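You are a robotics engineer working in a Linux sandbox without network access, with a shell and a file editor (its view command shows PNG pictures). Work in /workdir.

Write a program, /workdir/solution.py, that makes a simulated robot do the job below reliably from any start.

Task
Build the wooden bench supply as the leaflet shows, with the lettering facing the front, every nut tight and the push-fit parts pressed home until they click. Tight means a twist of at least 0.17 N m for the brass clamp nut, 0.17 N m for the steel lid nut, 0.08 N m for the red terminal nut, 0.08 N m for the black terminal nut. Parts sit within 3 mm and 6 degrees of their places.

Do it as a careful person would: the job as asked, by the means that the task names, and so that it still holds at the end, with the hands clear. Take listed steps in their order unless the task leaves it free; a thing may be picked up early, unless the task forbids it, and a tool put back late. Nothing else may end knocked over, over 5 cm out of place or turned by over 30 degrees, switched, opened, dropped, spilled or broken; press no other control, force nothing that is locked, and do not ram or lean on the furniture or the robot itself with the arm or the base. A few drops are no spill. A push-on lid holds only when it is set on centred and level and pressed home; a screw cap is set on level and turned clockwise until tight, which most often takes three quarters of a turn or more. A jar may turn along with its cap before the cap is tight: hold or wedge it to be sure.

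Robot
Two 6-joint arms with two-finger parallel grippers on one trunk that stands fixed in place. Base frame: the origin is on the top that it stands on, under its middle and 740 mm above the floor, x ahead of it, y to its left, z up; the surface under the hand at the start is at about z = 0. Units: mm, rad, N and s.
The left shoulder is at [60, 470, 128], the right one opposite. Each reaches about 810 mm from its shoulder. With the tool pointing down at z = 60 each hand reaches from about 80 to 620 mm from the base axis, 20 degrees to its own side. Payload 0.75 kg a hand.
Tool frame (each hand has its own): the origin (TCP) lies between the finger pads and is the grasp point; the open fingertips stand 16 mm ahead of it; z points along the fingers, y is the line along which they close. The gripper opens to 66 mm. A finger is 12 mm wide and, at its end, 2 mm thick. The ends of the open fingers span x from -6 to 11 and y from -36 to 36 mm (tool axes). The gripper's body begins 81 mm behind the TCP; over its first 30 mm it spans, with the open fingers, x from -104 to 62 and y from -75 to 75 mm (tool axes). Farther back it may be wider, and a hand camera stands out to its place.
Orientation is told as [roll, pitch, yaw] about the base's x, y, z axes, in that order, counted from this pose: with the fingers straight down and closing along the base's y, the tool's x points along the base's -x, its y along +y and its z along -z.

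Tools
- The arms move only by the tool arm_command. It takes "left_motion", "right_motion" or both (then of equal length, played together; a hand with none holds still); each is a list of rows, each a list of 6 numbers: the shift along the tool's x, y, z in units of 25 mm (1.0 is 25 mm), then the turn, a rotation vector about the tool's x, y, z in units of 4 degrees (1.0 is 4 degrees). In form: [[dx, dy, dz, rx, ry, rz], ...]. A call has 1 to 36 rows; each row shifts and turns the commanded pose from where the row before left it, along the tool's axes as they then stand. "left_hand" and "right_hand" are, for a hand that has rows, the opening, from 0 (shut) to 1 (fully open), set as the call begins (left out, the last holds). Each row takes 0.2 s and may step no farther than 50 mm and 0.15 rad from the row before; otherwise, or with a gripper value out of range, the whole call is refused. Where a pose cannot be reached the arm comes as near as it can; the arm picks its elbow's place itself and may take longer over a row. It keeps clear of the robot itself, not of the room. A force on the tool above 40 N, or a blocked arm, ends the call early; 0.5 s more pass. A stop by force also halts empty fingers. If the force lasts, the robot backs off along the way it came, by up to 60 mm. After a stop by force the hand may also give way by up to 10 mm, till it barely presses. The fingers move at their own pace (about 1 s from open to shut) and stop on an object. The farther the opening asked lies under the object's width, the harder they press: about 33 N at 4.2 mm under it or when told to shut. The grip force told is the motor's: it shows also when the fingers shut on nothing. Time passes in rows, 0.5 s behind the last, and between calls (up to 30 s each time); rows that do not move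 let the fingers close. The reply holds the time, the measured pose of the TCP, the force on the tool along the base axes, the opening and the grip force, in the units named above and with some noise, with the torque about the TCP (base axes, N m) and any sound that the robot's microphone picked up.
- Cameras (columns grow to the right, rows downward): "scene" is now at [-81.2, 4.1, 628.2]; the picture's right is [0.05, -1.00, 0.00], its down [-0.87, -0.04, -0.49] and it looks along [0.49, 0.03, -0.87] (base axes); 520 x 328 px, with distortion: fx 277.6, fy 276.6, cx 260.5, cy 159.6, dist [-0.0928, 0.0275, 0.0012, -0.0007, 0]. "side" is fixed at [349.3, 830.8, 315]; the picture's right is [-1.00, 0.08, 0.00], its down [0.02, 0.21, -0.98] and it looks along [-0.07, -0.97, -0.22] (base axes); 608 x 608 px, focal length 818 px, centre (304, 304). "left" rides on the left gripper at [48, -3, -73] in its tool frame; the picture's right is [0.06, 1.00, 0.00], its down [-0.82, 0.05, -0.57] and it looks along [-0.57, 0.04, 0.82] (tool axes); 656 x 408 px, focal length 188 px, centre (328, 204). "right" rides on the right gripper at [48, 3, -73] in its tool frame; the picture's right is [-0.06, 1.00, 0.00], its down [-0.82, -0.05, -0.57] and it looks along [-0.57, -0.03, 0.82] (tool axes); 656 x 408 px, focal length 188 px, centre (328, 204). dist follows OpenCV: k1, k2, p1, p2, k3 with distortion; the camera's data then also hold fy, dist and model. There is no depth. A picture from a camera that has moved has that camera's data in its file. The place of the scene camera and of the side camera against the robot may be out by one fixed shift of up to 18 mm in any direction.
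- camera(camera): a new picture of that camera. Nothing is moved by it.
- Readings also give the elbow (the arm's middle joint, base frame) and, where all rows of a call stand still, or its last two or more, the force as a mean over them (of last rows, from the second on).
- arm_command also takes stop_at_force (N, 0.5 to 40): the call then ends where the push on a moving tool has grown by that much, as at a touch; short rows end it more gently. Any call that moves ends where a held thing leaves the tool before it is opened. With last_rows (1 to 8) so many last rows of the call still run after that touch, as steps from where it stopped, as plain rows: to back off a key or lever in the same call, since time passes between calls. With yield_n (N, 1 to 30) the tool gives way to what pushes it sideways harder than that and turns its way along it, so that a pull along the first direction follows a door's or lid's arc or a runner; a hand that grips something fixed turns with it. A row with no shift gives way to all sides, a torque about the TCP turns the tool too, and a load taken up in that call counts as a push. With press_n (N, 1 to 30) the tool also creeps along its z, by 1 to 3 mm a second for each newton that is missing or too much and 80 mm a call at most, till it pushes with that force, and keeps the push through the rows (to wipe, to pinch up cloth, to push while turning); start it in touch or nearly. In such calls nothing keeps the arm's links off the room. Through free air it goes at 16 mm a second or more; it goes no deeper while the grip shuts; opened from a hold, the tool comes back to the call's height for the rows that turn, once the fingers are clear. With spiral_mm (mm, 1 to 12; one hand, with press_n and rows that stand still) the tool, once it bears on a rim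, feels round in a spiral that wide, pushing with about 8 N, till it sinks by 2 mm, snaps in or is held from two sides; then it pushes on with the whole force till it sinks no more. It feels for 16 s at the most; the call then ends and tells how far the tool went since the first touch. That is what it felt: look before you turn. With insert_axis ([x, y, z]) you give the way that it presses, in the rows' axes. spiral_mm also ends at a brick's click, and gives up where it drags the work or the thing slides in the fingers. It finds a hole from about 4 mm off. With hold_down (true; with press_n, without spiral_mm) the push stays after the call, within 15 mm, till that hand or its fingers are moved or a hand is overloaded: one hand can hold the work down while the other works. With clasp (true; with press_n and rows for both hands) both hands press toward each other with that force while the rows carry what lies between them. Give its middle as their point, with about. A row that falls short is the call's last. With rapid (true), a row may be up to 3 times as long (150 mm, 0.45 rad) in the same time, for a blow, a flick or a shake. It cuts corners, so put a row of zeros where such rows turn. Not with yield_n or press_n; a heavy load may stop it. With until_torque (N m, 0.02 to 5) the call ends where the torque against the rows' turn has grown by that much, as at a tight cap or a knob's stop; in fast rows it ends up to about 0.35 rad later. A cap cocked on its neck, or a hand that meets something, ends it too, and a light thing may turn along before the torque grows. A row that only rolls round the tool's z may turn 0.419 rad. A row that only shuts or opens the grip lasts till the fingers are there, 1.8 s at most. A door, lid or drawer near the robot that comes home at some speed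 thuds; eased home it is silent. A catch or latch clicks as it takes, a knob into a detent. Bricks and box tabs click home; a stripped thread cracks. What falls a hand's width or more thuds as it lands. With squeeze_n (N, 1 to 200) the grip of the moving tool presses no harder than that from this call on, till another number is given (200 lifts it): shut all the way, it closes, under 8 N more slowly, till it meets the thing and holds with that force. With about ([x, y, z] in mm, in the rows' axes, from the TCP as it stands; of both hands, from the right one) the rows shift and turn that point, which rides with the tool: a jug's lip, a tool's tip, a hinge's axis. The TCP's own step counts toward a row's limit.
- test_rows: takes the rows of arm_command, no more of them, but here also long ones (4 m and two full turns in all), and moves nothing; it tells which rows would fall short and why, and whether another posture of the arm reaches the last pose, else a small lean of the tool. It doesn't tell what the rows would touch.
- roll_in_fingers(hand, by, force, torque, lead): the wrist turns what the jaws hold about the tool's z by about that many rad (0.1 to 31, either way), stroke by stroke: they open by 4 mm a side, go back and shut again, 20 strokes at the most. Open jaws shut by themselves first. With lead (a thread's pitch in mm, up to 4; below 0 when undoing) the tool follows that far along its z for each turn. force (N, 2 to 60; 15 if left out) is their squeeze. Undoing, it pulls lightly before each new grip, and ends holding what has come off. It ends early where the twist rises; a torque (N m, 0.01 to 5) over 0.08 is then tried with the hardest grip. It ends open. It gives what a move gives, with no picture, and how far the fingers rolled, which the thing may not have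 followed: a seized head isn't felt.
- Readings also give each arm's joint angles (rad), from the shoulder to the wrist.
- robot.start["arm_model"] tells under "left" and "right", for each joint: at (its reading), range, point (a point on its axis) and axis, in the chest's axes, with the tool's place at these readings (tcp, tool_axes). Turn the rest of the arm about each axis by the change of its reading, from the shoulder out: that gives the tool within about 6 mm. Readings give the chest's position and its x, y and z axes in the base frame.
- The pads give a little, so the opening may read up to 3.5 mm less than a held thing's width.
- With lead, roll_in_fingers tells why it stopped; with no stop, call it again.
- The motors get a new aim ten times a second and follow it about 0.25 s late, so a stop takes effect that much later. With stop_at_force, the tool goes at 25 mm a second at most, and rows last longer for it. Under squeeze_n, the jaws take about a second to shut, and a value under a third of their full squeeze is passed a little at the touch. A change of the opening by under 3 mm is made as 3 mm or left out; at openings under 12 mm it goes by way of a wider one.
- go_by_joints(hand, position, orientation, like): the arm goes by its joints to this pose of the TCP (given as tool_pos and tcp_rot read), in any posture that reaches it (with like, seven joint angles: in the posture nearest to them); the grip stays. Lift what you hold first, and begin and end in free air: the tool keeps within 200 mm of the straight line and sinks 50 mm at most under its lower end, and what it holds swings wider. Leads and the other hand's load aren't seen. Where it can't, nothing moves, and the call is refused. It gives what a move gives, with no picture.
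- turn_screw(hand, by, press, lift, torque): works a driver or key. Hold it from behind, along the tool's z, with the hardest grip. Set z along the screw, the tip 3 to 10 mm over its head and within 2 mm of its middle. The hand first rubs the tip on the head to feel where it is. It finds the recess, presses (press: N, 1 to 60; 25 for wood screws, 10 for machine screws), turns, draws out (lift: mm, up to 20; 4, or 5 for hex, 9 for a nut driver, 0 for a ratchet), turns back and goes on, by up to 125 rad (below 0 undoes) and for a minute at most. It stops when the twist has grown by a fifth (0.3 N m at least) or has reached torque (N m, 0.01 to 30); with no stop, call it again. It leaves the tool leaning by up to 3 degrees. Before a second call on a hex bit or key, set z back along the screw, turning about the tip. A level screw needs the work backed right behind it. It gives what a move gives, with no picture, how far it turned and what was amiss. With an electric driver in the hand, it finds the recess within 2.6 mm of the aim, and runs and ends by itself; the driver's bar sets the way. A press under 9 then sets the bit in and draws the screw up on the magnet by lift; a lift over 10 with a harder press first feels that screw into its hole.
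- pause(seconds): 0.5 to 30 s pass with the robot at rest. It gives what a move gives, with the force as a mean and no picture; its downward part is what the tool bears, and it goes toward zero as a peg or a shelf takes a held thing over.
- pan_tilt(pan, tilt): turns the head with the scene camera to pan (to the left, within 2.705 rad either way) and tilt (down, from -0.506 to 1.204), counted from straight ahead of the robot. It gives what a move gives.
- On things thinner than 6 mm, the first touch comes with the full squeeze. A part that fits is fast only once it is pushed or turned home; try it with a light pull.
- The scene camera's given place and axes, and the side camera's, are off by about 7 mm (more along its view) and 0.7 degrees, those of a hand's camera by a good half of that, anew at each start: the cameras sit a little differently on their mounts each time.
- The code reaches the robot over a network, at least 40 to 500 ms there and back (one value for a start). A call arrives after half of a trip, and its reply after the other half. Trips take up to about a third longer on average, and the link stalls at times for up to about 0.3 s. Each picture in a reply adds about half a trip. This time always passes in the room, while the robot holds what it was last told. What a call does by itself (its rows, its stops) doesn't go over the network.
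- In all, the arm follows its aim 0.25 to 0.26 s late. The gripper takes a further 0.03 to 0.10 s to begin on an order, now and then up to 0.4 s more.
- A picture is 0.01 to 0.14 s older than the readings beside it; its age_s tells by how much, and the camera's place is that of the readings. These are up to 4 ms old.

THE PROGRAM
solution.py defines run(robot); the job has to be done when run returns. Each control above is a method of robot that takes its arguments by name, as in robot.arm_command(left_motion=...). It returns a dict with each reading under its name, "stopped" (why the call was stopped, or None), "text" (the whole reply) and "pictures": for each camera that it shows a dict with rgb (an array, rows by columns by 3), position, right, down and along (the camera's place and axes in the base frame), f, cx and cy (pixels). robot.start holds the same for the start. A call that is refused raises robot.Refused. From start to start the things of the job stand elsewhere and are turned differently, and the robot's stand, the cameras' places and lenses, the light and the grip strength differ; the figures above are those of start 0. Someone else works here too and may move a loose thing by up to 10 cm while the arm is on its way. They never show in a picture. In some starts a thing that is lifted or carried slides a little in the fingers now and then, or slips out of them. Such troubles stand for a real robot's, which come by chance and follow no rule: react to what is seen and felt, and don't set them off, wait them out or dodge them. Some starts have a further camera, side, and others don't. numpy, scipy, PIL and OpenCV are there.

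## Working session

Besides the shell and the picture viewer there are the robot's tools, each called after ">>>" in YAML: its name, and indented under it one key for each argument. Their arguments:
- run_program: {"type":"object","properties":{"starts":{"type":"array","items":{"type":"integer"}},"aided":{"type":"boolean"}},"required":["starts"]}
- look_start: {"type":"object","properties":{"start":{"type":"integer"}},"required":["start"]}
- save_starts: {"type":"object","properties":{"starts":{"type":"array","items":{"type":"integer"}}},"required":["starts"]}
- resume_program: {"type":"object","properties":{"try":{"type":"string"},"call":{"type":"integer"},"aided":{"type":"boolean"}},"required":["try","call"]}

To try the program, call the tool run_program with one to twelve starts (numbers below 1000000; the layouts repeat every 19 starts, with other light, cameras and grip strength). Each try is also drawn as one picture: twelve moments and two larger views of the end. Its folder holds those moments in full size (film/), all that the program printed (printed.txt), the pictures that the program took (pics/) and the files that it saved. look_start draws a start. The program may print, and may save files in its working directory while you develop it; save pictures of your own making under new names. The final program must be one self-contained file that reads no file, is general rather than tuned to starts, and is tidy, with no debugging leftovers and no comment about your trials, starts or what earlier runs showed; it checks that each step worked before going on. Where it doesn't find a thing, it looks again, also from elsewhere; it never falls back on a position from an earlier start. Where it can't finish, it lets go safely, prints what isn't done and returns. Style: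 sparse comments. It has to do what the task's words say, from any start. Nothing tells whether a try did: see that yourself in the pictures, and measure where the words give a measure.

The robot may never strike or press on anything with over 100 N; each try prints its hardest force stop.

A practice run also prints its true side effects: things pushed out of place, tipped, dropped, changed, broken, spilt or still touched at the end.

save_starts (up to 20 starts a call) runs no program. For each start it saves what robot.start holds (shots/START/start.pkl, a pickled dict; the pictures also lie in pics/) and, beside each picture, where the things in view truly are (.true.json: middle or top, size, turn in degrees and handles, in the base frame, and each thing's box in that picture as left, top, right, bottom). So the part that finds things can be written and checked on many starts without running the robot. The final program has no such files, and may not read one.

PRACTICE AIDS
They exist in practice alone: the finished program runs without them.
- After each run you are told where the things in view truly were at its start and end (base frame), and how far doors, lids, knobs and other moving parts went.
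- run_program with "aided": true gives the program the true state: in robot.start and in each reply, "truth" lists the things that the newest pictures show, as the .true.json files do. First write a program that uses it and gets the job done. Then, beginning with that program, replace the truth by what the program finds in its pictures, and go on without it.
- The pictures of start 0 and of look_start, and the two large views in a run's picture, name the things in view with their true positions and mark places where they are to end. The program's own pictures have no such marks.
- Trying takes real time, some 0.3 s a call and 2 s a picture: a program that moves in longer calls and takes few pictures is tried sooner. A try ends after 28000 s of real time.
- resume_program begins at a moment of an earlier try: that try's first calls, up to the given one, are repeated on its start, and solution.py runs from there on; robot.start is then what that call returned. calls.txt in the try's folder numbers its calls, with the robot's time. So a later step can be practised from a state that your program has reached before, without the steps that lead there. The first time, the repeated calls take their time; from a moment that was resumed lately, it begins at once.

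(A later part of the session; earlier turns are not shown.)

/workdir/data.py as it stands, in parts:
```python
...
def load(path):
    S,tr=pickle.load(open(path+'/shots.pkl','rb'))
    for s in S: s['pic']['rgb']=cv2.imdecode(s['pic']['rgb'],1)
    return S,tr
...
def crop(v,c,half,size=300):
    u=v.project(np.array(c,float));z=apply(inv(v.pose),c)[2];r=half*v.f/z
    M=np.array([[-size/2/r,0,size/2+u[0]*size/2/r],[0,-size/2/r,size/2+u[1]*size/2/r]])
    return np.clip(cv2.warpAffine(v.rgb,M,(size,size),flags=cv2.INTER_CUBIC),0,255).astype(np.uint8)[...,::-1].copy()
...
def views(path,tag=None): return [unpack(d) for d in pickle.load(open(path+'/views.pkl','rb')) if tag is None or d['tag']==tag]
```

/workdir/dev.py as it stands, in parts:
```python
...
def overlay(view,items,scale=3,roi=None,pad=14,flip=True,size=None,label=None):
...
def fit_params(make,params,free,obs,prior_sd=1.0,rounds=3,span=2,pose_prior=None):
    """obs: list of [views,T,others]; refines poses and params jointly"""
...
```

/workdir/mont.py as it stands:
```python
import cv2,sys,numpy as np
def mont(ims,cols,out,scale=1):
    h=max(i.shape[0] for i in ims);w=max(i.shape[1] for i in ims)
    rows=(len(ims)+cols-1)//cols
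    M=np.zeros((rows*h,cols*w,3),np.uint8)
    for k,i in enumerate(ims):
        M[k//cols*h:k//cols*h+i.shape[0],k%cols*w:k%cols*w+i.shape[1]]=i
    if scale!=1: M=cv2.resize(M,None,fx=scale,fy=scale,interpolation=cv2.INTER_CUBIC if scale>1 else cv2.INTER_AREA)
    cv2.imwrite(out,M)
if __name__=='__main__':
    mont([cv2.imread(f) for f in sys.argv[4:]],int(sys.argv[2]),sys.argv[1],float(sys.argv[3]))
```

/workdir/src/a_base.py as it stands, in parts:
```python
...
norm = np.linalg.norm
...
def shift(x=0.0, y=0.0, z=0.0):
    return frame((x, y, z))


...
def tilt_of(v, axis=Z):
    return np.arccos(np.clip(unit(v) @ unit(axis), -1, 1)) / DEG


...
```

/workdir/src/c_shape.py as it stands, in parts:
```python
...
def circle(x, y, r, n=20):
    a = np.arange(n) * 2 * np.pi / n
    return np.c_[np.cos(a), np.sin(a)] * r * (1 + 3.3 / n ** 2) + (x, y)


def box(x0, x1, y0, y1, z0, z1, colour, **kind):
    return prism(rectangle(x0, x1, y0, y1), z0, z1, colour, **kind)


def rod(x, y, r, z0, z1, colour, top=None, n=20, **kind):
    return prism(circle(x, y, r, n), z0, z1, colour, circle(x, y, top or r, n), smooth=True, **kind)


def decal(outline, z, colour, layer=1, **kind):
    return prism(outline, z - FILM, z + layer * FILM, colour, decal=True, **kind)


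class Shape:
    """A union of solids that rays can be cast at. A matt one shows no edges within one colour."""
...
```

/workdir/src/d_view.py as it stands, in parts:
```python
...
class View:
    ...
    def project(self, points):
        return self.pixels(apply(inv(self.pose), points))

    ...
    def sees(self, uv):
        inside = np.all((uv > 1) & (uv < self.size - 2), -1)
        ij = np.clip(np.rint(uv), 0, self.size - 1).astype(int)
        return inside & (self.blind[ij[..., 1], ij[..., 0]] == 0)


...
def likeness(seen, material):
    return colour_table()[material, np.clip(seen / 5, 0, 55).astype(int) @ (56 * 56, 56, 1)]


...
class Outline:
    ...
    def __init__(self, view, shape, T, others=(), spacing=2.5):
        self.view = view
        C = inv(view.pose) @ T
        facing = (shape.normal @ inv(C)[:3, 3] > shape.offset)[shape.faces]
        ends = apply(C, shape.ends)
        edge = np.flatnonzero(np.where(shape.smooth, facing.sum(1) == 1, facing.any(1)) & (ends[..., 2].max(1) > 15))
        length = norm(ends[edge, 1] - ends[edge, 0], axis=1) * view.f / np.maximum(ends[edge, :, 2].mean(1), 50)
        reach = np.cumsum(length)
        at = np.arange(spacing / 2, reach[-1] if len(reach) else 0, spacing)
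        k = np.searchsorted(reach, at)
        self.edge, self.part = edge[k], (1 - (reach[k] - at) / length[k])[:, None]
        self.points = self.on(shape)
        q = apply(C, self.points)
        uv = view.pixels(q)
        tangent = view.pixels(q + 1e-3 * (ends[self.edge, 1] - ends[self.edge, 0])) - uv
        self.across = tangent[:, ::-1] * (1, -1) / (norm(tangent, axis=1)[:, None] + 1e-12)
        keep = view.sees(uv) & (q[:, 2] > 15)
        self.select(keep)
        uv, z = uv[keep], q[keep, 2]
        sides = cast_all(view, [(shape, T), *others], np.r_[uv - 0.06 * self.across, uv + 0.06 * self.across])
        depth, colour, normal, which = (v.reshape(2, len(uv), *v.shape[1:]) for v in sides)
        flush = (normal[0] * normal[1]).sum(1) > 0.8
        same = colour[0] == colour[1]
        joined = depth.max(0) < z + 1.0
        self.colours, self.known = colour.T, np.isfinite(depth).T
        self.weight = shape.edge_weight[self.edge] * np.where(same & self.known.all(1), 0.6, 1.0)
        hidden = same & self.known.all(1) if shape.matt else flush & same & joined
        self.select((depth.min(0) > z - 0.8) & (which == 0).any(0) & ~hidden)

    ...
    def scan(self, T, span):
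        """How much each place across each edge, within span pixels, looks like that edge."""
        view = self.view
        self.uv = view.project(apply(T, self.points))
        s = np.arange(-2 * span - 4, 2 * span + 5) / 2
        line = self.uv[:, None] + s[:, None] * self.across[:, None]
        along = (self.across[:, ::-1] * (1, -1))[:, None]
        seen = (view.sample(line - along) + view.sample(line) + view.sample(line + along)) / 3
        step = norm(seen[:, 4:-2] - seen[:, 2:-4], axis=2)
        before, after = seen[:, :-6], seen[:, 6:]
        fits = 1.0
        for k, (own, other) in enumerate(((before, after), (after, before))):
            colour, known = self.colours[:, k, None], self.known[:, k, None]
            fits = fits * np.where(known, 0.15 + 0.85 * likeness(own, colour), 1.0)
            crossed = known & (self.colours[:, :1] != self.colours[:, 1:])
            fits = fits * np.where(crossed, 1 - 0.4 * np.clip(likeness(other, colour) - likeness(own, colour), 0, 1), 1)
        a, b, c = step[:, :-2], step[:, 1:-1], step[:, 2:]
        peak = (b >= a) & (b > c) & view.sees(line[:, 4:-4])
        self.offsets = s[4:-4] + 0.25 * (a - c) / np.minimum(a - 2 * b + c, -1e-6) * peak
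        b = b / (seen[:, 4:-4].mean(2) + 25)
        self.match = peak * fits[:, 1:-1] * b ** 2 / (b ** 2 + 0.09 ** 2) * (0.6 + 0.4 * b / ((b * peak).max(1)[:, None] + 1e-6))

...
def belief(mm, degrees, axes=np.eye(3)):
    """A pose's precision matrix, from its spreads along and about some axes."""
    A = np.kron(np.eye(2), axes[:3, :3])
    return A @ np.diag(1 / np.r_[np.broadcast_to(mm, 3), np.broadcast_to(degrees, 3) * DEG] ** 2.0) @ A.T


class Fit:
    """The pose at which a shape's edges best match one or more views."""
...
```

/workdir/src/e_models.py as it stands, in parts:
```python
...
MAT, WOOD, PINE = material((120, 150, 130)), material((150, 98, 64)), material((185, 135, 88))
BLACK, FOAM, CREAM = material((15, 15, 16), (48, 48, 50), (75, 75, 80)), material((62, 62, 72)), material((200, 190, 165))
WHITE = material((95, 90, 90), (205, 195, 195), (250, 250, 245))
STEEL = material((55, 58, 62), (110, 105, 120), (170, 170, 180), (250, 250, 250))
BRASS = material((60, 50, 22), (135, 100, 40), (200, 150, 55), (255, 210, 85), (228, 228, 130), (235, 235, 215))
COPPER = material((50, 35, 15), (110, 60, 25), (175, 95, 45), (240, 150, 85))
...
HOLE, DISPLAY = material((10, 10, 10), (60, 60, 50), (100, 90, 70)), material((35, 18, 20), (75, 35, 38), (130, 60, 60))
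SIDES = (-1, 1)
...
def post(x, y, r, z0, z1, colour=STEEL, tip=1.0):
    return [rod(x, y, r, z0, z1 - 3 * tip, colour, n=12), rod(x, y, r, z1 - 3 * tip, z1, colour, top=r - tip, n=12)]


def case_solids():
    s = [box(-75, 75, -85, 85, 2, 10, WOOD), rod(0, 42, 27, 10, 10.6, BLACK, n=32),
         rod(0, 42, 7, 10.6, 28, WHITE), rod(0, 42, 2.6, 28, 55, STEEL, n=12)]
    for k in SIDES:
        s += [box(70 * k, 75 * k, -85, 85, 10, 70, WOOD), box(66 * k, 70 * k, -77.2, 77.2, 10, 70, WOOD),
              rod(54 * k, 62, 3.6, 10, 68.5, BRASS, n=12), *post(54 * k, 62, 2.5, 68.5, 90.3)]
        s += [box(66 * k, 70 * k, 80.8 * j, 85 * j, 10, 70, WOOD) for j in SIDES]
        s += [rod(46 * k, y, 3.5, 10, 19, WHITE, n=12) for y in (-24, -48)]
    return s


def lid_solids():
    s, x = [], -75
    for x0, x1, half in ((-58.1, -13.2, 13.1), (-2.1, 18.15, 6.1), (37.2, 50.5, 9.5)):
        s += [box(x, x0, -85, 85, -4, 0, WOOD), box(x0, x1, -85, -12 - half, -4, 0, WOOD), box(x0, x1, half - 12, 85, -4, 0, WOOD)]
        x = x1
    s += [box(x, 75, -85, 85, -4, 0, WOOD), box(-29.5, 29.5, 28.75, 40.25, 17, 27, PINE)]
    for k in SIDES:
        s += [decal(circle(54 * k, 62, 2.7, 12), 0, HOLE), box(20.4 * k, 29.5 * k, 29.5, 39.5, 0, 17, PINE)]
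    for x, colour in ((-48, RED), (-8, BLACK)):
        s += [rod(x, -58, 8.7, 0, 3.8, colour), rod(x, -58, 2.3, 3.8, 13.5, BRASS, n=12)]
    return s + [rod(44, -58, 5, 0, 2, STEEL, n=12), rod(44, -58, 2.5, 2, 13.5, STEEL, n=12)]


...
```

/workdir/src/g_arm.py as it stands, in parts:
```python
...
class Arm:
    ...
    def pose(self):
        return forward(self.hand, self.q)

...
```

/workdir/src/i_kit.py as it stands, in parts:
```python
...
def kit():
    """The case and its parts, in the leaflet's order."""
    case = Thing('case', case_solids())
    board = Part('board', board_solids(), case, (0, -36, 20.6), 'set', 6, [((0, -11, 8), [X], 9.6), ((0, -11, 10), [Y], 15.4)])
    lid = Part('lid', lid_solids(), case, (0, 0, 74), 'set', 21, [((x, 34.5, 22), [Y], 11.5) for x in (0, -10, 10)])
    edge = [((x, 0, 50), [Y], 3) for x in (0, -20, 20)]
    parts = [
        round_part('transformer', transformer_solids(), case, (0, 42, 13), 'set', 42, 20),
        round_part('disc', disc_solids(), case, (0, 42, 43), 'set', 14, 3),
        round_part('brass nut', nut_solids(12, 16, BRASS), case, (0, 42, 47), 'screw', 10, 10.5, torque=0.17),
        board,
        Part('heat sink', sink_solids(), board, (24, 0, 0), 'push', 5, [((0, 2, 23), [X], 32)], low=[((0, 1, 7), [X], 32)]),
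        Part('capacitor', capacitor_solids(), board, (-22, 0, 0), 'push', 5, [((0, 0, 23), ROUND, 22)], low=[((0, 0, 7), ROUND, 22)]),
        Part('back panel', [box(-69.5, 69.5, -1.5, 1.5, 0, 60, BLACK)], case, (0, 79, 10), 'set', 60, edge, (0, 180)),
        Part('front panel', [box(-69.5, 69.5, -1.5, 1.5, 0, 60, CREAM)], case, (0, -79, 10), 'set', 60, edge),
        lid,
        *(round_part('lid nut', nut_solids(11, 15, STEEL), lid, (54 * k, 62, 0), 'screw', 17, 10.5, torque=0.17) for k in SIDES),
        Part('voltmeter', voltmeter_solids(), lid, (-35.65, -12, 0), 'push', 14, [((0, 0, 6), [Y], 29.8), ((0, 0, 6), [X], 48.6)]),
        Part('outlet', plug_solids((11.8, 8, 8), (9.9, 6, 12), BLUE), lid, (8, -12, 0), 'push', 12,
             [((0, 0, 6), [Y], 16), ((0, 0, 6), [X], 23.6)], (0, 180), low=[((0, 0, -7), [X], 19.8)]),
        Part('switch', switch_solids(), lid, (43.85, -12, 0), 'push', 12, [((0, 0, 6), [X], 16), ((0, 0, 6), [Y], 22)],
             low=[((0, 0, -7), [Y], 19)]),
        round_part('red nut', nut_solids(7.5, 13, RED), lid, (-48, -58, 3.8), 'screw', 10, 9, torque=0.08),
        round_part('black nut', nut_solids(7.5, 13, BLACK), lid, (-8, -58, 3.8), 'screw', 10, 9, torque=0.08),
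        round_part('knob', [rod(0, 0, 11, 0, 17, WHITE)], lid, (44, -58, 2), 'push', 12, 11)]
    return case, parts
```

```bash
cd /workdir && cat data.py dev.py | head -110; ls runs/018_start7 runs/018_start7/pics | head -50; python3 - <<'E'
import json
t=json.load(open('/workdir/shots/7/pics/000_scene.true.json')) if False else None
import glob
f=sorted(glob.glob('/workdir/shots/7/**/*scene*.true.json',recursive=True));print(f)
for x in json.load(open(f[0])) if isinstance(json.load(open(f[0])),list) else json.load(open(f[0]))['things']: print({k:v for k,v in x.items() if k!='box'})
E
```

```text
from dev import *
def rpose(r,h): return frame(r[h+'_tool_pos'],Rotation.from_euler('xyz',r[h+'_tcp_rot']).as_matrix()@DOWN)
def load(path):
    S,tr=pickle.load(open(path+'/shots.pkl','rb'))
    for s in S: s['pic']['rgb']=cv2.imdecode(s['pic']['rgb'],1)
    return S,tr
def tpose(t): return shift(*t['centre'][:2])@spin(Z,t['yaw'])
def mask(v,T,gap):
    uv=np.mgrid[2:408:4,2:656:4][::-1].reshape(2,-1).T
    hit=cast_all(v,[(fingers(gap),T)],uv)[3].reshape(102,164)>=0
    v.blind=cv2.resize(cv2.dilate(hit.astype(np.uint8),np.ones((3,3))),(656,408),interpolation=cv2.INTER_NEAREST)
def balance(views):
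    M=Mosaic(views,0,step=6);g=M.rgb[M.seen];g=g[(g[:,1]>g[:,0]*1.05)&(g[:,1]>g[:,2]*.97)&(g.min(1)>50)];return np.float32(LOOKS[MAT][1]/np.median(g,0))
def views12(st):
    S,tr=load(f'runs/012_start{st}');C=pickle.load(open(f'v/cal{st}.pkl','rb'))[0];V=[]
    for s,c in zip(S[1:],C):
        if s['tag']=='gap': continue
        v=View(s['pic']);v.pose=c[2];v.hand=s['h'];mask(v,c[3],66);V.append(v)
    for h in SIDE:
        g=balance([v for v in V if v.hand==h])
        for v in V:
            if v.hand==h: v.rgb*=g
    return V,tr
def crop(v,c,half,size=300):
    u=v.project(np.array(c,float));z=apply(inv(v.pose),c)[2];r=half*v.f/z
    M=np.array([[-size/2/r,0,size/2+u[0]*size/2/r],[0,-size/2/r,size/2+u[1]*size/2/r]])
    return np.clip(cv2.warpAffine(v.rgb,M,(size,size),flags=cv2.INTER_CUBIC),0,255).astype(np.uint8)[...,::-1].copy()
def nearest(V,c,n,r=20):
    V=[v for v in V if v.sees(v.project(np.array(c)+r*np.array([[0,0,0],[1,0,0],[-1,0,0],[0,1,0],[0,-1,0]]))).all()]
    return sorted(V,key=lambda v:norm(v.pose[:3,3]-c))[:n]
def named(tr,n): return [t for t in tr if n in t['name']][0]
def rectify(v,T,x0,x1,y0,y1,z,s=8,grid=10):
    x,y=np.meshgrid(np.arange(x0,x1,1/s),np.arange(y1,y0,-1/s));uv=v.project(apply(T,np.dstack([x,y,x*0+z]))).astype(np.float32)
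    im=np.clip(cv2.remap(v.rgb,uv,None,cv2.INTER_CUBIC),0,255).astype(np.uint8)[...,::-1].copy()
    if grid:
        for a in range(int(np.ceil(x0/grid))*grid,int(x1),grid):
            cv2.putText(im,str(a),(int((a-x0)*s)-8,10),0,.33,(0,255,255),1)
            for b in range(int(np.ceil(y0/grid))*grid,int(y1),grid): cv2.drawMarker(im,(int((a-x0)*s),int((y1-b)*s)),(0,255,255),0,4)
        for b in range(int(np.ceil(y0/grid))*grid,int(y1),grid): cv2.putText(im,str(b),(0,int((y1-b)*s)+3),0,.33,(0,255,255),1)
    return im
def unpack(d):
    v=View(dict(rgb=cv2.imdecode(d['png'],1),f=d['f'],cx=d['centre'][0]+.5,cy=d['centre'][1]+.5,position=d['pose'][:3,3],right=d['pose'][:3,0],down=d['pose'][:3,1],along=d['pose'][:3,2]),d['gains'])
    v.tool,v.gap,v.tag,v.hand=d['tool'],d['gap'],d['tag'],d['h'];v.hide([(fingers(v.gap),v.tool)]);return v
def views(path,tag=None): return [unpack(d) for d in pickle.load(open(path+'/views.pkl','rb')) if tag is None or d['tag']==tag]
import glob,pickle,json,time
for _f in sorted(glob.glob('/workdir/src/*.py')): exec(compile(open(_f).read(),_f,'exec'))
from mont import mont
np.set_printoptions(precision=2,suppress=True,linewidth=170)
def overlay(view,items,scale=3,roi=None,pad=14,flip=True,size=None,label=None):
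    "items: list of (shape,T) or (shape,T,others)"
    os_=[Outline(view,it[0],it[1],it[2] if len(it)>2 else (),1.0) for it in items]
    uvs=[view.project(apply(it[1],o.points)) for o,it in zip(os_,items)]
    if roi is None:
        u=uvs[0] if len(uvs) and len(uvs[0]) else np.array([[0,0],view.size])
        lo=np.maximum(u.min(0)-pad,0).astype(int);hi=np.minimum(u.max(0)+pad,view.size).astype(int)
    else: lo,hi=np.array(roi[:2]),np.array(roi[2:])
    if size: scale=size/max(hi-lo)
    im=np.clip(view.rgb[lo[1]:hi[1],lo[0]:hi[0],::-1],0,255).astype(np.uint8)
    im=cv2.resize(im,None,fx=scale,fy=scale,interpolation=cv2.INTER_CUBIC)
    for k,uv in enumerate(uvs):
        for p in np.rint((uv-lo+.5)*scale-.5).astype(int):
            if 0<=p[0]<im.shape[1] and 0<=p[1]<im.shape[0]: cv2.circle(im,tuple(p),0 if scale<5 else 1,[(0,255,255),(255,0,255),(255,255,0),(0,255,0)][k%4],-1)
    im=np.ascontiguousarray(im[::-1,::-1]) if flip else im
    if label: cv2.putText(im,str(label),(3,14),0,.5,(0,0,0),3);cv2.putText(im,str(label),(3,14),0,.5,(255,255,255),1)
    return im
def rough_blind(v):
    dark=(cv2.GaussianBlur(v.rgb,(0,0),1).max(2)<75).astype(np.uint8)
    dark=cv2.morphologyEx(dark,cv2.MORPH_OPEN,np.ones((3,3)))
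    m=np.zeros_like(dark)
    for poly in ([(0,205),(90,195),(180,195),(268,168),(274,190),(215,380),(200,408),(0,408)],[(656,205),(566,195),(476,195),(388,168),(382,190),(441,380),(456,408),(656,408)]):
        cv2.fillPoly(m,[np.array(poly)],1)
    v.blind=cv2.dilate(m,np.ones((9,9)))
def fit_params(make,params,free,obs,prior_sd=1.0,rounds=3,span=2,pose_prior=None):
    """obs: list of [views,T,others]; refines poses and params jointly"""
    p0=dict(params)
    for it in range(rounds):
        shape=make(params);alts=[make({**params,k:params[k]+0.05}) for k in free]
        H=np.eye(len(free))/prior_sd**2;g=np.array([(p0[k]-params[k])/prior_sd**2 for k in free])
        sc=[]
        for ob in obs:
            pr=belief(20,8) if pose_prior is None else pose_prior(ob[1])
            F=Fit(shape,ob[0],ob[1],pr,ob[2],spans=(span+1,span),spacing=1.5);ob[1]=T=F.pose;sc.append(F.score)
            A=[];W=[];R=[]
            for o in F.outlines:
                off,w,J=o.pull(T,0.5*span)
                Jp=np.array([(((o.on(a)-o.points)@T[:3,:3].T)*J[:,:3]).sum(1)/0.05 for a in alts]).T
                A.append(np.c_[J,Jp]);W.append(w);R.append(off)
            if not A: continue
            A=np.vstack(A);W=np.concatenate(W);R=np.concatenate(R)
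            M=A.T@(A*W[:,None]);b=A.T@(W*R);M[:6,:6]+=pr
            K=M[6:,:6]@np.linalg.inv(M[:6,:6]);H+=M[6:,6:]-K@M[:6,6:];g+=b[6:]-K@b[:6]
        d=np.linalg.solve(H,g)
        for k,x in zip(free,d): params[k]=params[k]+x
    sd=np.sqrt(np.diag(np.linalg.inv(H)))
    print('score',np.array(sc));print(', '.join(f'{k}={params[k]:.2f}({s:.2f})' for k,s in zip(free,sd)))
    return params
runs/018_start7:
T.pkl
calls.txt
ck_disc.pkl
ck_nut.pkl
ck_transformer.pkl
film
film.png
log.txt
o
pics
printed.txt
rec.pkl
solution.py
views.pkl

runs/018_start7/pics:
072_left.json
072_left.png
073_right.json
073_right.png
078_right.json
078_right.png
080_right.json
080_right.png
093_right.json
093_right.png
096_right.json
096_right.png
098_right.json
098_right.png
099_right.json
099_right.png
109_right.json
109_right.png
116_scene.json
116_scene.png
121_left.json
121_left.png
124_left.json
124_left.png
133_left.json
133_left.png
135_left.json
135_left.png
137_left.json
137_left.png
138_left.json
138_left.png
148_left.json
['/workdir/shots/7/pics/000_scene.true.json']
{'name': 'plywood supply case', 'centre': [301.0, -66.0, 46.0], 'size': [150.0, 170.0, 92.0], 'yaw': -89.0, 'tilt': 0, 'foot_top_z': [0.0, 92.0]}
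{'name': 'ring transformer', 'centre': [153.0, 69.0, 15.0], 'size': [57.0, 56.0, 30.0], 'yaw': -88.0, 'tilt': 0, 'foot_top_z': [0.0, 30.0]}
{'name': 'steel clamp disc', 'centre': [245.0, 185.0, 18.0], 'size': [44.0, 42.0, 4.0], 'yaw': -87.0, 'tilt': 0, 'foot_top_z': [16.0, 20.0]}
{'name': 'green regulator board', 'centre': [130.0, 174.0, 8.0], 'size': [104.0, 42.0, 16.0], 'yaw': -130.0, 'tilt': 0, 'foot_top_z': [0.0, 16.0]}
{'name': 'cream front panel', 'centre': [456.0, 170.0, 36.0], 'size': [139.0, 3.0, 60.0], 'yaw': -87.0, 'tilt': 0, 'foot_top_z': [6.0, 66.0]}
{'name': 'black back panel', 'centre': [501.0, 173.0, 36.0], 'size': [139.0, 3.0, 60.0], 'yaw': -87.0, 'tilt': 0, 'foot_top_z': [6.0, 66.0]}
{'name': 'plywood supply lid', 'centre': [396.0, -333.0, 17.0], 'size': [150.0, 170.0, 34.0], 'yaw': -88.0, 'tilt': 0, 'foot_top_z': [0.0, 34.0]}
{'name': 'brass clamp nut', 'centre': [238.0, 64.0, 8.0], 'size': [24.0, 23.0, 16.0], 'yaw': 22.0, 'tilt': 0, 'foot_top_z': [0.0, 16.0]}
{'name': 'blue smoothing capacitor', 'centre': [191.0, 267.0, 11.0], 'size': [22.0, 21.0, 35.0], 'yaw': -45.0, 'tilt': 90, 'foot_top_z': [0.0, 21.0]}
{'name': 'finned heat sink', 'centre': [259.0, 234.0, 9.0], 'size': [32.0, 18.0, 35.0], 'yaw': 3.0, 'tilt': 103, 'foot_top_z': [-4.0, 22.0]}
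{'name': 'steel lid nut', 'centre': [384.0, 40.0, 8.0], 'size': [22.0, 21.0, 15.0], 'yaw': 89.0, 'tilt': 0, 'foot_top_z': [0.0, 15.0]}
{'name': 'steel lid nut', 'centre': [375.0, -204.0, 8.0], 'size': [22.0, 21.0, 15.0], 'yaw': -78.0, 'tilt': 0, 'foot_top_z': [0.0, 15.0]}
{'name': 'black panel voltmeter', 'centre': [227.0, -265.0, 12.0], 'size': [49.0, 30.0, 23.0], 'yaw': 16.0, 'tilt': 0, 'foot_top_z': [0.0, 23.0]}
{'name': 'red rocker switch', 'centre': [305.0, -218.0, 8.0], 'size': [16.0, 22.0, 24.0], 'yaw': -47.0, 'tilt': 82, 'foot_top_z': [-2.0, 18.0]}
{'name': 'blue charging outlet', 'centre': [115.0, -353.0, 8.0], 'size': [24.0, 16.0, 21.0], 'yaw': 114.0, 'tilt': 79, 'foot_top_z': [-2.0, 17.0]}
{'name': 'white voltage knob', 'centre': [54.0, -68.0, 9.0], 'size': [22.0, 22.0, 17.0], 'yaw': -142.0, 'tilt': 0, 'foot_top_z': [0.0, 17.0]}
```

```bash
cd /workdir && python3 - <<'E'
import re
s=open('src/e_models.py').read()
a=s.index('def case_solids');b=s.index('def lid_solids')
s=s[:a]+'''def case_solids():
    s = [box(-75, 75, -85, 85, 4, 12, WOOD), rod(0, 42, 27, 12, 13, BLACK, n=32),
         rod(0, 42, 7, 13, 30, WHITE), rod(0, 42, 2.6, 30, 57, STEEL, n=12)]
    for k in SIDES:
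        s += [box(70 * k, 75 * k, -85, 85, 12, 72, WOOD), box(66 * k, 70 * k, -77.2, 77.2, 12, 72, WOOD),
              rod(54 * k, 62, 3.6, 12, 70.5, BRASS, n=12), *post(54 * k, 62, 2.5, 70.5, 92.3)]
        s += [box(66 * k, 70 * k, 80.8 * j, 85 * j, 12, 72, WOOD) for j in SIDES]
        s += [rod(46 * k, y, 3.5, 12, 21, WHITE, n=12) for y in (-24, -48)]
    return s


'''+s[b:]
open('src/e_models.py','w').write(s)
s=open('src/i_kit.py').read()
s=s.replace('(0, -36, 20.6)','(0, -36, 22.6)').replace("(0, 0, 74), 'set', 21","(0, 0, 76), 'set', 21").replace('(0, 79, 10)','(0, 79, 12)').replace('(0, -79, 10)','(0, -79, 12)')
open('src/i_kit.py','w').write(s)
E
python3 - <<'E'
import cv2,numpy as np
R='/workdir/runs/018_start7/pics/'
ims=[]
for f,c,r in(('078_right',None,0),('080_right',None,0),('093_right',None,0),('121_left',None,0),('124_left',None,0),('133_left',None,0)):
    im=cv2.imread(R+f+'.png')[::-1,::-1];ims.append(im[40:408,128:528])
cv2.imwrite('/workdir/v/a.png',np.vstack([np.hstack(ims[:3]),np.hstack(ims[3:])]))
E
```

```text
(no output)
```

View /workdir/v/a.png

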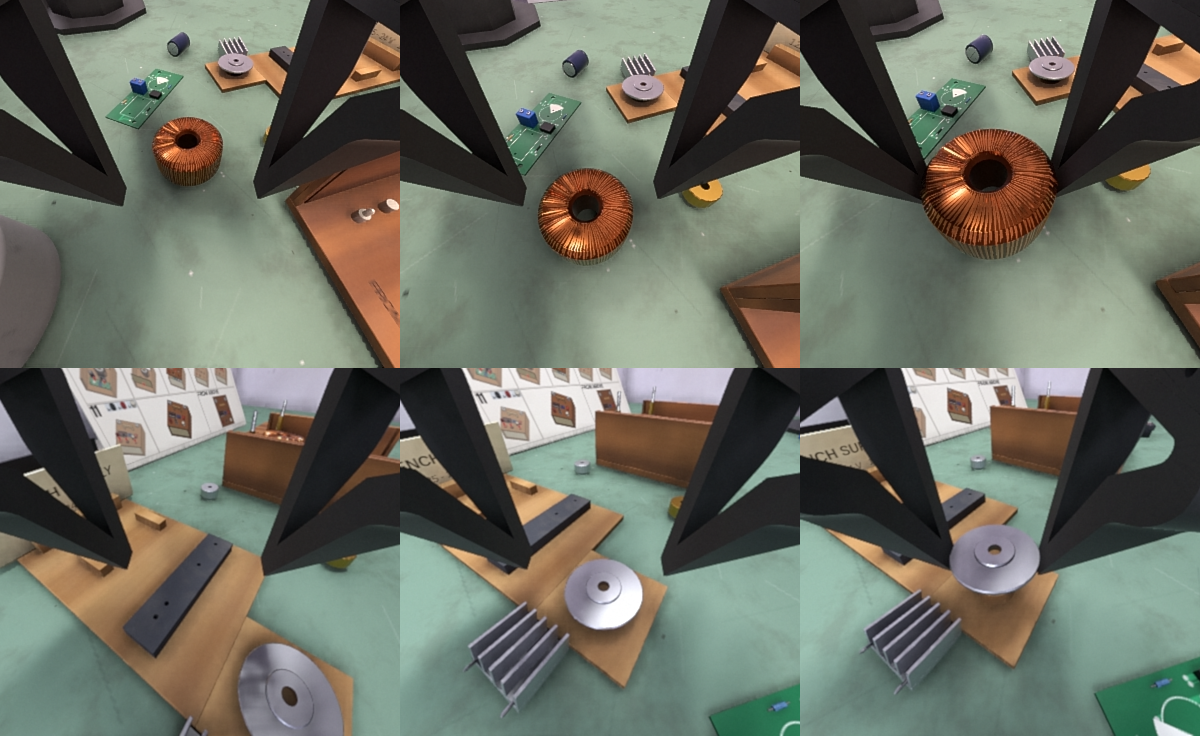

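```bash
cd /workdir && python3 - <<'E'
from data import *
for p in('runs/013_start7','runs/013_start15'):
    D=pickle.load(open(p+'/views.pkl','rb'));import collections;print(collections.Counter(d['tag'] for d in D))
V=views('runs/013_start7')
c=np.array([153,69,15.])
W=[v for v in V if v.sees(v.project(c+np.array([[0,0,0],[25,0,0],[-25,0,0],[0,25,0],[0,-25,0]]))).all()]
W=sorted(W,key=lambda v:norm(v.pose[:3,3]-c))[:6]
for v in W: print(v.tag,norm(v.pose[:3,3]-c),tilt_of(v.pose[:3,3]-c))
cv2.imwrite('v/a.png',np.vstack([np.hstack([crop(v,c,42,380) for v in W[k:k+3]]) for k in(0,3)]))
E
```

```text
Counter({'board': 7, 'sink': 7, 'capac': 7, 'volt': 7, 'outlet': 7, 'lid': 6, 'switch': 6, 'panel': 5, 'nut': 4, 'knob': 4, 'brass': 3, 'ring': 3, 'disc': 3})
Counter({'board': 7, 'sink': 7, 'capac': 7, 'volt': 7, 'switch': 7, 'lid': 6, 'outlet': 6, 'panel': 5, 'nut': 4, 'knob': 4, 'brass': 3, 'ring': 3, 'disc': 3})
ring 127.20516804790125 3.264258534093213
ring 129.5886052811017 41.18757450253562
ring 137.16621667282962 11.447440076034006
board 152.2386105193812 42.57421983110709
brass 192.6074641534634 23.711328553387872
board 201.13187986475222 64.09581451918046
```

View /workdir/v/a.png

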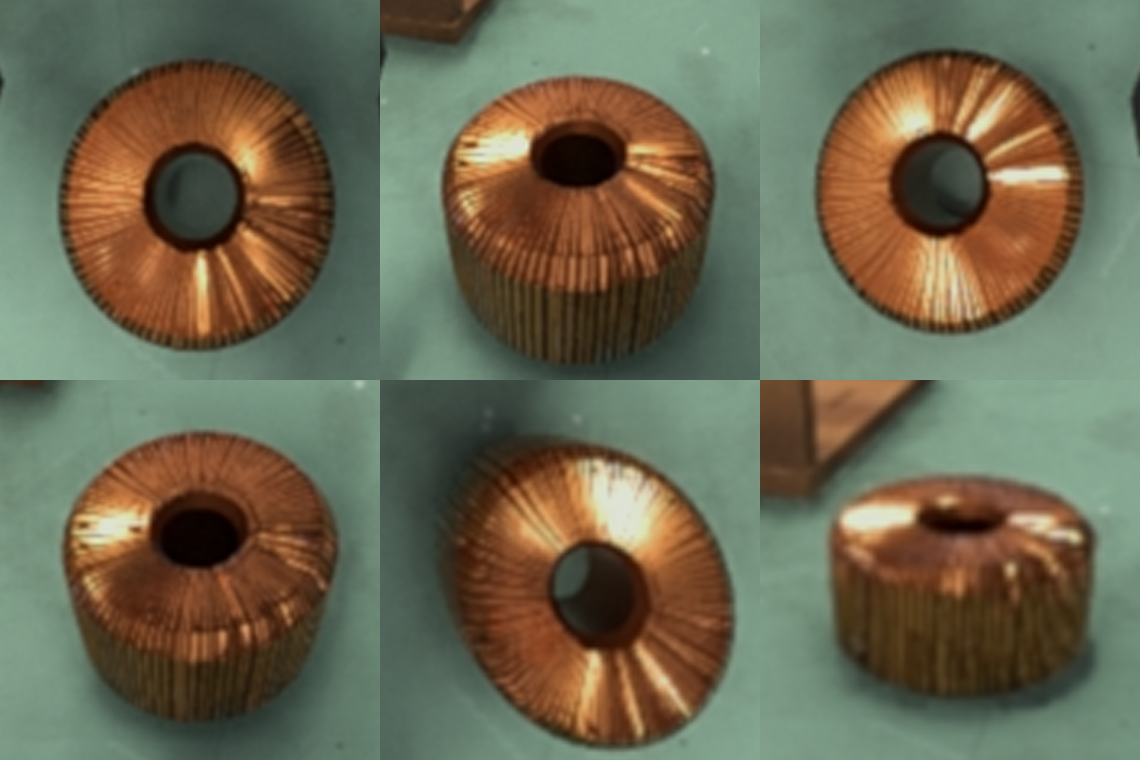

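```bash
cd /workdir && cat > t.py <<'E'
from data import *
def make(p):
    return Shape([rod(0,0,p['r0'],0,p['z1'],COPPER,top=p['r'],n=28),rod(0,0,p['r'],p['z1'],p['z2'],COPPER,top=p['r2'],n=28),rod(0,0,p['r2'],p['z2'],30,COPPER,top=p['r3'],n=28),decal(circle(0,0,p['h']),30,HOLE,weight=.5)],matt=True)
obs=[]
for st in(7,15):
    V=views(f'runs/013_start{st}');tr=pickle.load(open(f'shots/{st}/start.pkl','rb'))
    t=[x for x in json.load(open(f'shots/{st}/pics/000_scene.true.json')) if 'ring' in x['name']][0];c=np.array(t['centre'])
    W=[v for v in V if v.sees(v.project(c+np.array([[0,0,0],[25,0,0],[-25,0,0],[0,25,0],[0,-25,0]]))).all()]
    W=sorted(W,key=lambda v:norm(v.pose[:3,3]-c))[:7];obs.append([W,shift(c[0],c[1],0),()]);print(c)
p=fit_params(make,dict(r0=28,r=28,z1=20,r2=26,z2=24,r3=11,h=10),['r0','r','z1','r2','z2','r3','h'],obs,2.0,5,pose_prior=lambda T:belief((10,10,2),(.3,.3,.1)))
for o in obs: print(o[1][:3,3])
S=make(p);ims=[cv2.resize(overlay(v,[(S,o[1])],size=300,flip=False),(300,300)) for o in obs for v in o[0][:5]]
cv2.imwrite('v/a.png',np.vstack([np.hstack(ims[:5]),np.hstack(ims[5:])]))
E
python3 t.py
```

```text
Traceback (most recent call last):
  File "/workdir/t.py", line 7, in <module>
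    t=[x for x in json.load(open(f'shots/{st}/pics/000_scene.true.json')) if 'ring' in x['name']][0];c=np.array(t['centre'])
                                                                                       ~^^^^^^^^
TypeError: string indices must be integers, not 'str'
```

View /workdir/v/a.png

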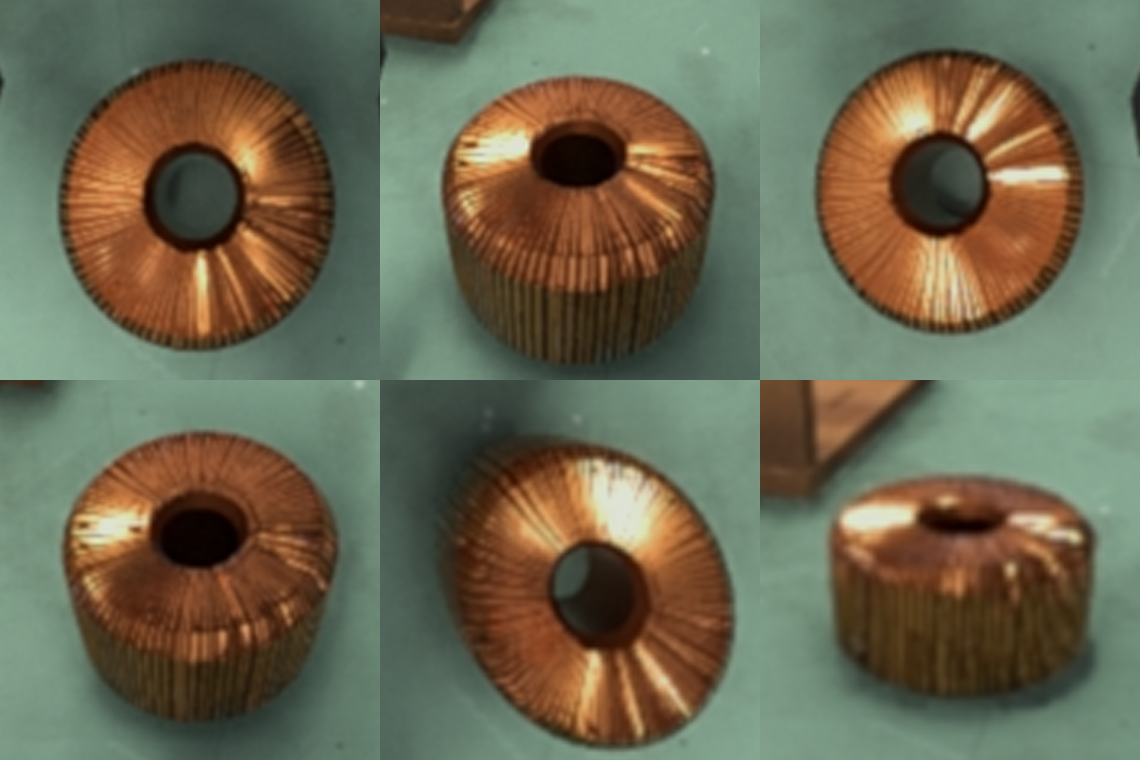

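```bash
cd /workdir && cat >> data.py <<'E'
def truth_of(st,name):
    return [x for x in json.load(open(f'/workdir/shots/{st}/pics/000_scene.true.json'))['things'] if name in x['name']]
def seeing(V,c,r,n):
    W=[v for v in V if v.sees(v.project(c+r*np.array([[0,0,0],[1,0,0],[-1,0,0],[0,1,0],[0,-1,0]]))).all()]
    return sorted(W,key=lambda v:norm(v.pose[:3,3]-c))[:n]
def sheet(ims,n,size=240,name='a'):
    ims=[cv2.resize(i,(size,size),interpolation=cv2.INTER_AREA) for i in ims];ims+=[ims[0]*0]*(-len(ims)%n)
    cv2.imwrite(f'/workdir/v/{name}.png',np.vstack([np.hstack(ims[k:k+n]) for k in range(0,len(ims),n)]))
E
python3 - <<'E'
s=open('/workdir/src/d_view.py').read()
old=s[s.index("            crossed = known &"):s.index("        a, b, c = step")]
new='''            crossed = known & (self.colours[:, :1] != self.colours[:, 1:])
            fits = fits * np.where(crossed, 1 - 0.4 * np.clip(likeness(other, colour) - likeness(own, colour), 0, 1), 1)
            fits = fits * np.where(crossed, 1 - self.strict * likeness(other, colour), 1)
'''
s=s.replace(old,new).replace("        self.view = view\n        C = inv","        self.view, self.strict = view, 0.8 * shape.matt\n        C = inv")
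open('/workdir/src/d_view.py','w').write(s)
E
cat > t.py <<'E'
from data import *
def make(p):
    return Shape([rod(0,0,p['r0'],0,p['z1'],COPPER,top=p['r'],n=28),rod(0,0,p['r'],p['z1'],p['z2'],COPPER,top=p['r2'],n=28),rod(0,0,p['r2'],p['z2'],30,COPPER,top=p['r3'],n=28),decal(circle(0,0,p['h']),30,HOLE,weight=.5)],matt=True)
obs=[]
for st in(7,15):
    V=views(f'runs/013_start{st}');c=np.array(truth_of(st,'ring')[0]['centre'])
    obs.append([seeing(V,c,25,7),shift(c[0],c[1],-2),()]);print(c)
p=fit_params(make,dict(r0=28,r=28,z1=20,r2=26,z2=24,r3=11,h=10),['r0','r','z1','r2','z2','r3','h'],obs,2.0,5,pose_prior=lambda T:belief((10,10,2),(.3,.3,.1)))
for o in obs: print(o[1][:3,3])
S=make(p);sheet([overlay(v,[(S,o[1])],size=300,flip=False) for o in obs for v in o[0][:5]],5)
E
python3 t.py
```

```text
[153.  69.  15.]
[168.  66.  15.]
score [0.4 0.5]
r0=28.25(0.06), r=28.38(0.03), z1=22.42(0.16), r2=25.11(0.18), z2=26.55(0.20), r3=11.00(2.00), h=10.06(0.08)
[150.91  69.8    1.46]
[169.37  61.92  -0.2 ]
```

View /workdir/v/a.png

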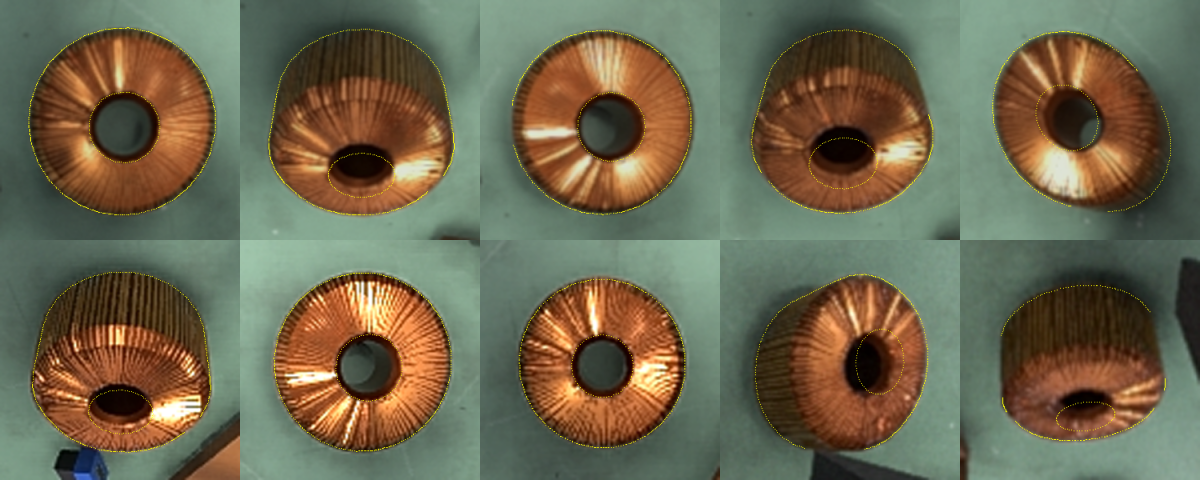

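```bash
cd /workdir && cat > t.py <<'E'
from data import *
def make(p):
    return Shape([rod(0,0,25,0,p['z0'],COPPER,top=p['r'],n=28),rod(0,0,p['r'],p['z0'],p['z1'],COPPER,n=28),rod(0,0,p['r'],p['z1'],30,COPPER,top=p['r2'],n=28),decal(circle(0,0,p['h']),30,HOLE,weight=.7)],matt=True)
obs=[]
for st in(7,15):
    V=views(f'runs/013_start{st}');c=np.array(truth_of(st,'ring')[0]['centre'])
    obs.append([seeing(V,c,25,7),shift(c[0],c[1],-2),()]);print(c)
p=fit_params(make,dict(r=28.3,z0=3.5,z1=26,r2=25,h=10),['r','z0','z1','r2','h'],obs,2.0,5,pose_prior=lambda T:belief((10,10,2),(.3,.3,.1)))
for o in obs: print(o[1][:3,3])
S=make(p);ims=[overlay(v,[(S,o[1])],size=300,flip=False) for o in obs for v in o[0][:3]]
for nm,col,r,h in(('brass',BRASS,12,16),('lid nut',STEEL,11,15),('knob',WHITE,11,17)):
    mk=lambda p:Shape([rod(0,0,p['r'],0,p['h'],col),decal(circle(0,0,p['b'],12),p['h'],HOLE)][:1 if nm=='knob' else 2]);obs=[]
    for st in(7,15):
        V=views(f'runs/013_start{st}')
        for t in truth_of(st,nm):
            c=np.array(t['centre']);W=[v for v in seeing(V,c,10,5) if norm(v.pose[:3,3]-c)<170]
            if len(W)>1: obs.append([W,Fit(mk(dict(r=r,h=h,b=2.7)),W,shift(c[0],c[1],-2),belief((10,10,2),.3),spans=(10,6,3)).pose,()])
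    p=fit_params(mk,dict(r=r,h=h,b=2.7),['r','h','b'],obs,1.0,4,pose_prior=lambda T:belief((10,10,2),(.3,.3,.1)));print([o[1][2,3].round(1) for o in obs])
    ims+=[overlay(v,[(mk(p),o[1])],size=300,flip=False,pad=8) for o in obs[:1]+obs[-1:] for v in o[0][:3]]
sheet(ims,6,220)
E
python3 t.py
```

```text
[153.  69.  15.]
[168.  66.  15.]
score [0.38 0.48]
r=28.34(0.03), z0=3.31(0.12), z1=25.89(0.13), r2=24.68(0.14), h=10.30(0.06)
[150.95  69.68  -1.91]
[169.32  61.87  -3.63]
score [0.54]
r=11.88(0.13), h=14.67(0.84), b=2.82(0.16)
[np.float64(-4.5)]
score [0.57 0.65]
r=10.64(0.02), h=15.00(0.21), b=2.58(0.04)
[np.float64(-3.0), np.float64(-4.0)]
score [0.68 0.66]
r=10.83(0.03), h=16.24(0.22), b=2.70(1.00)
[np.float64(-3.1), np.float64(-2.2)]
```

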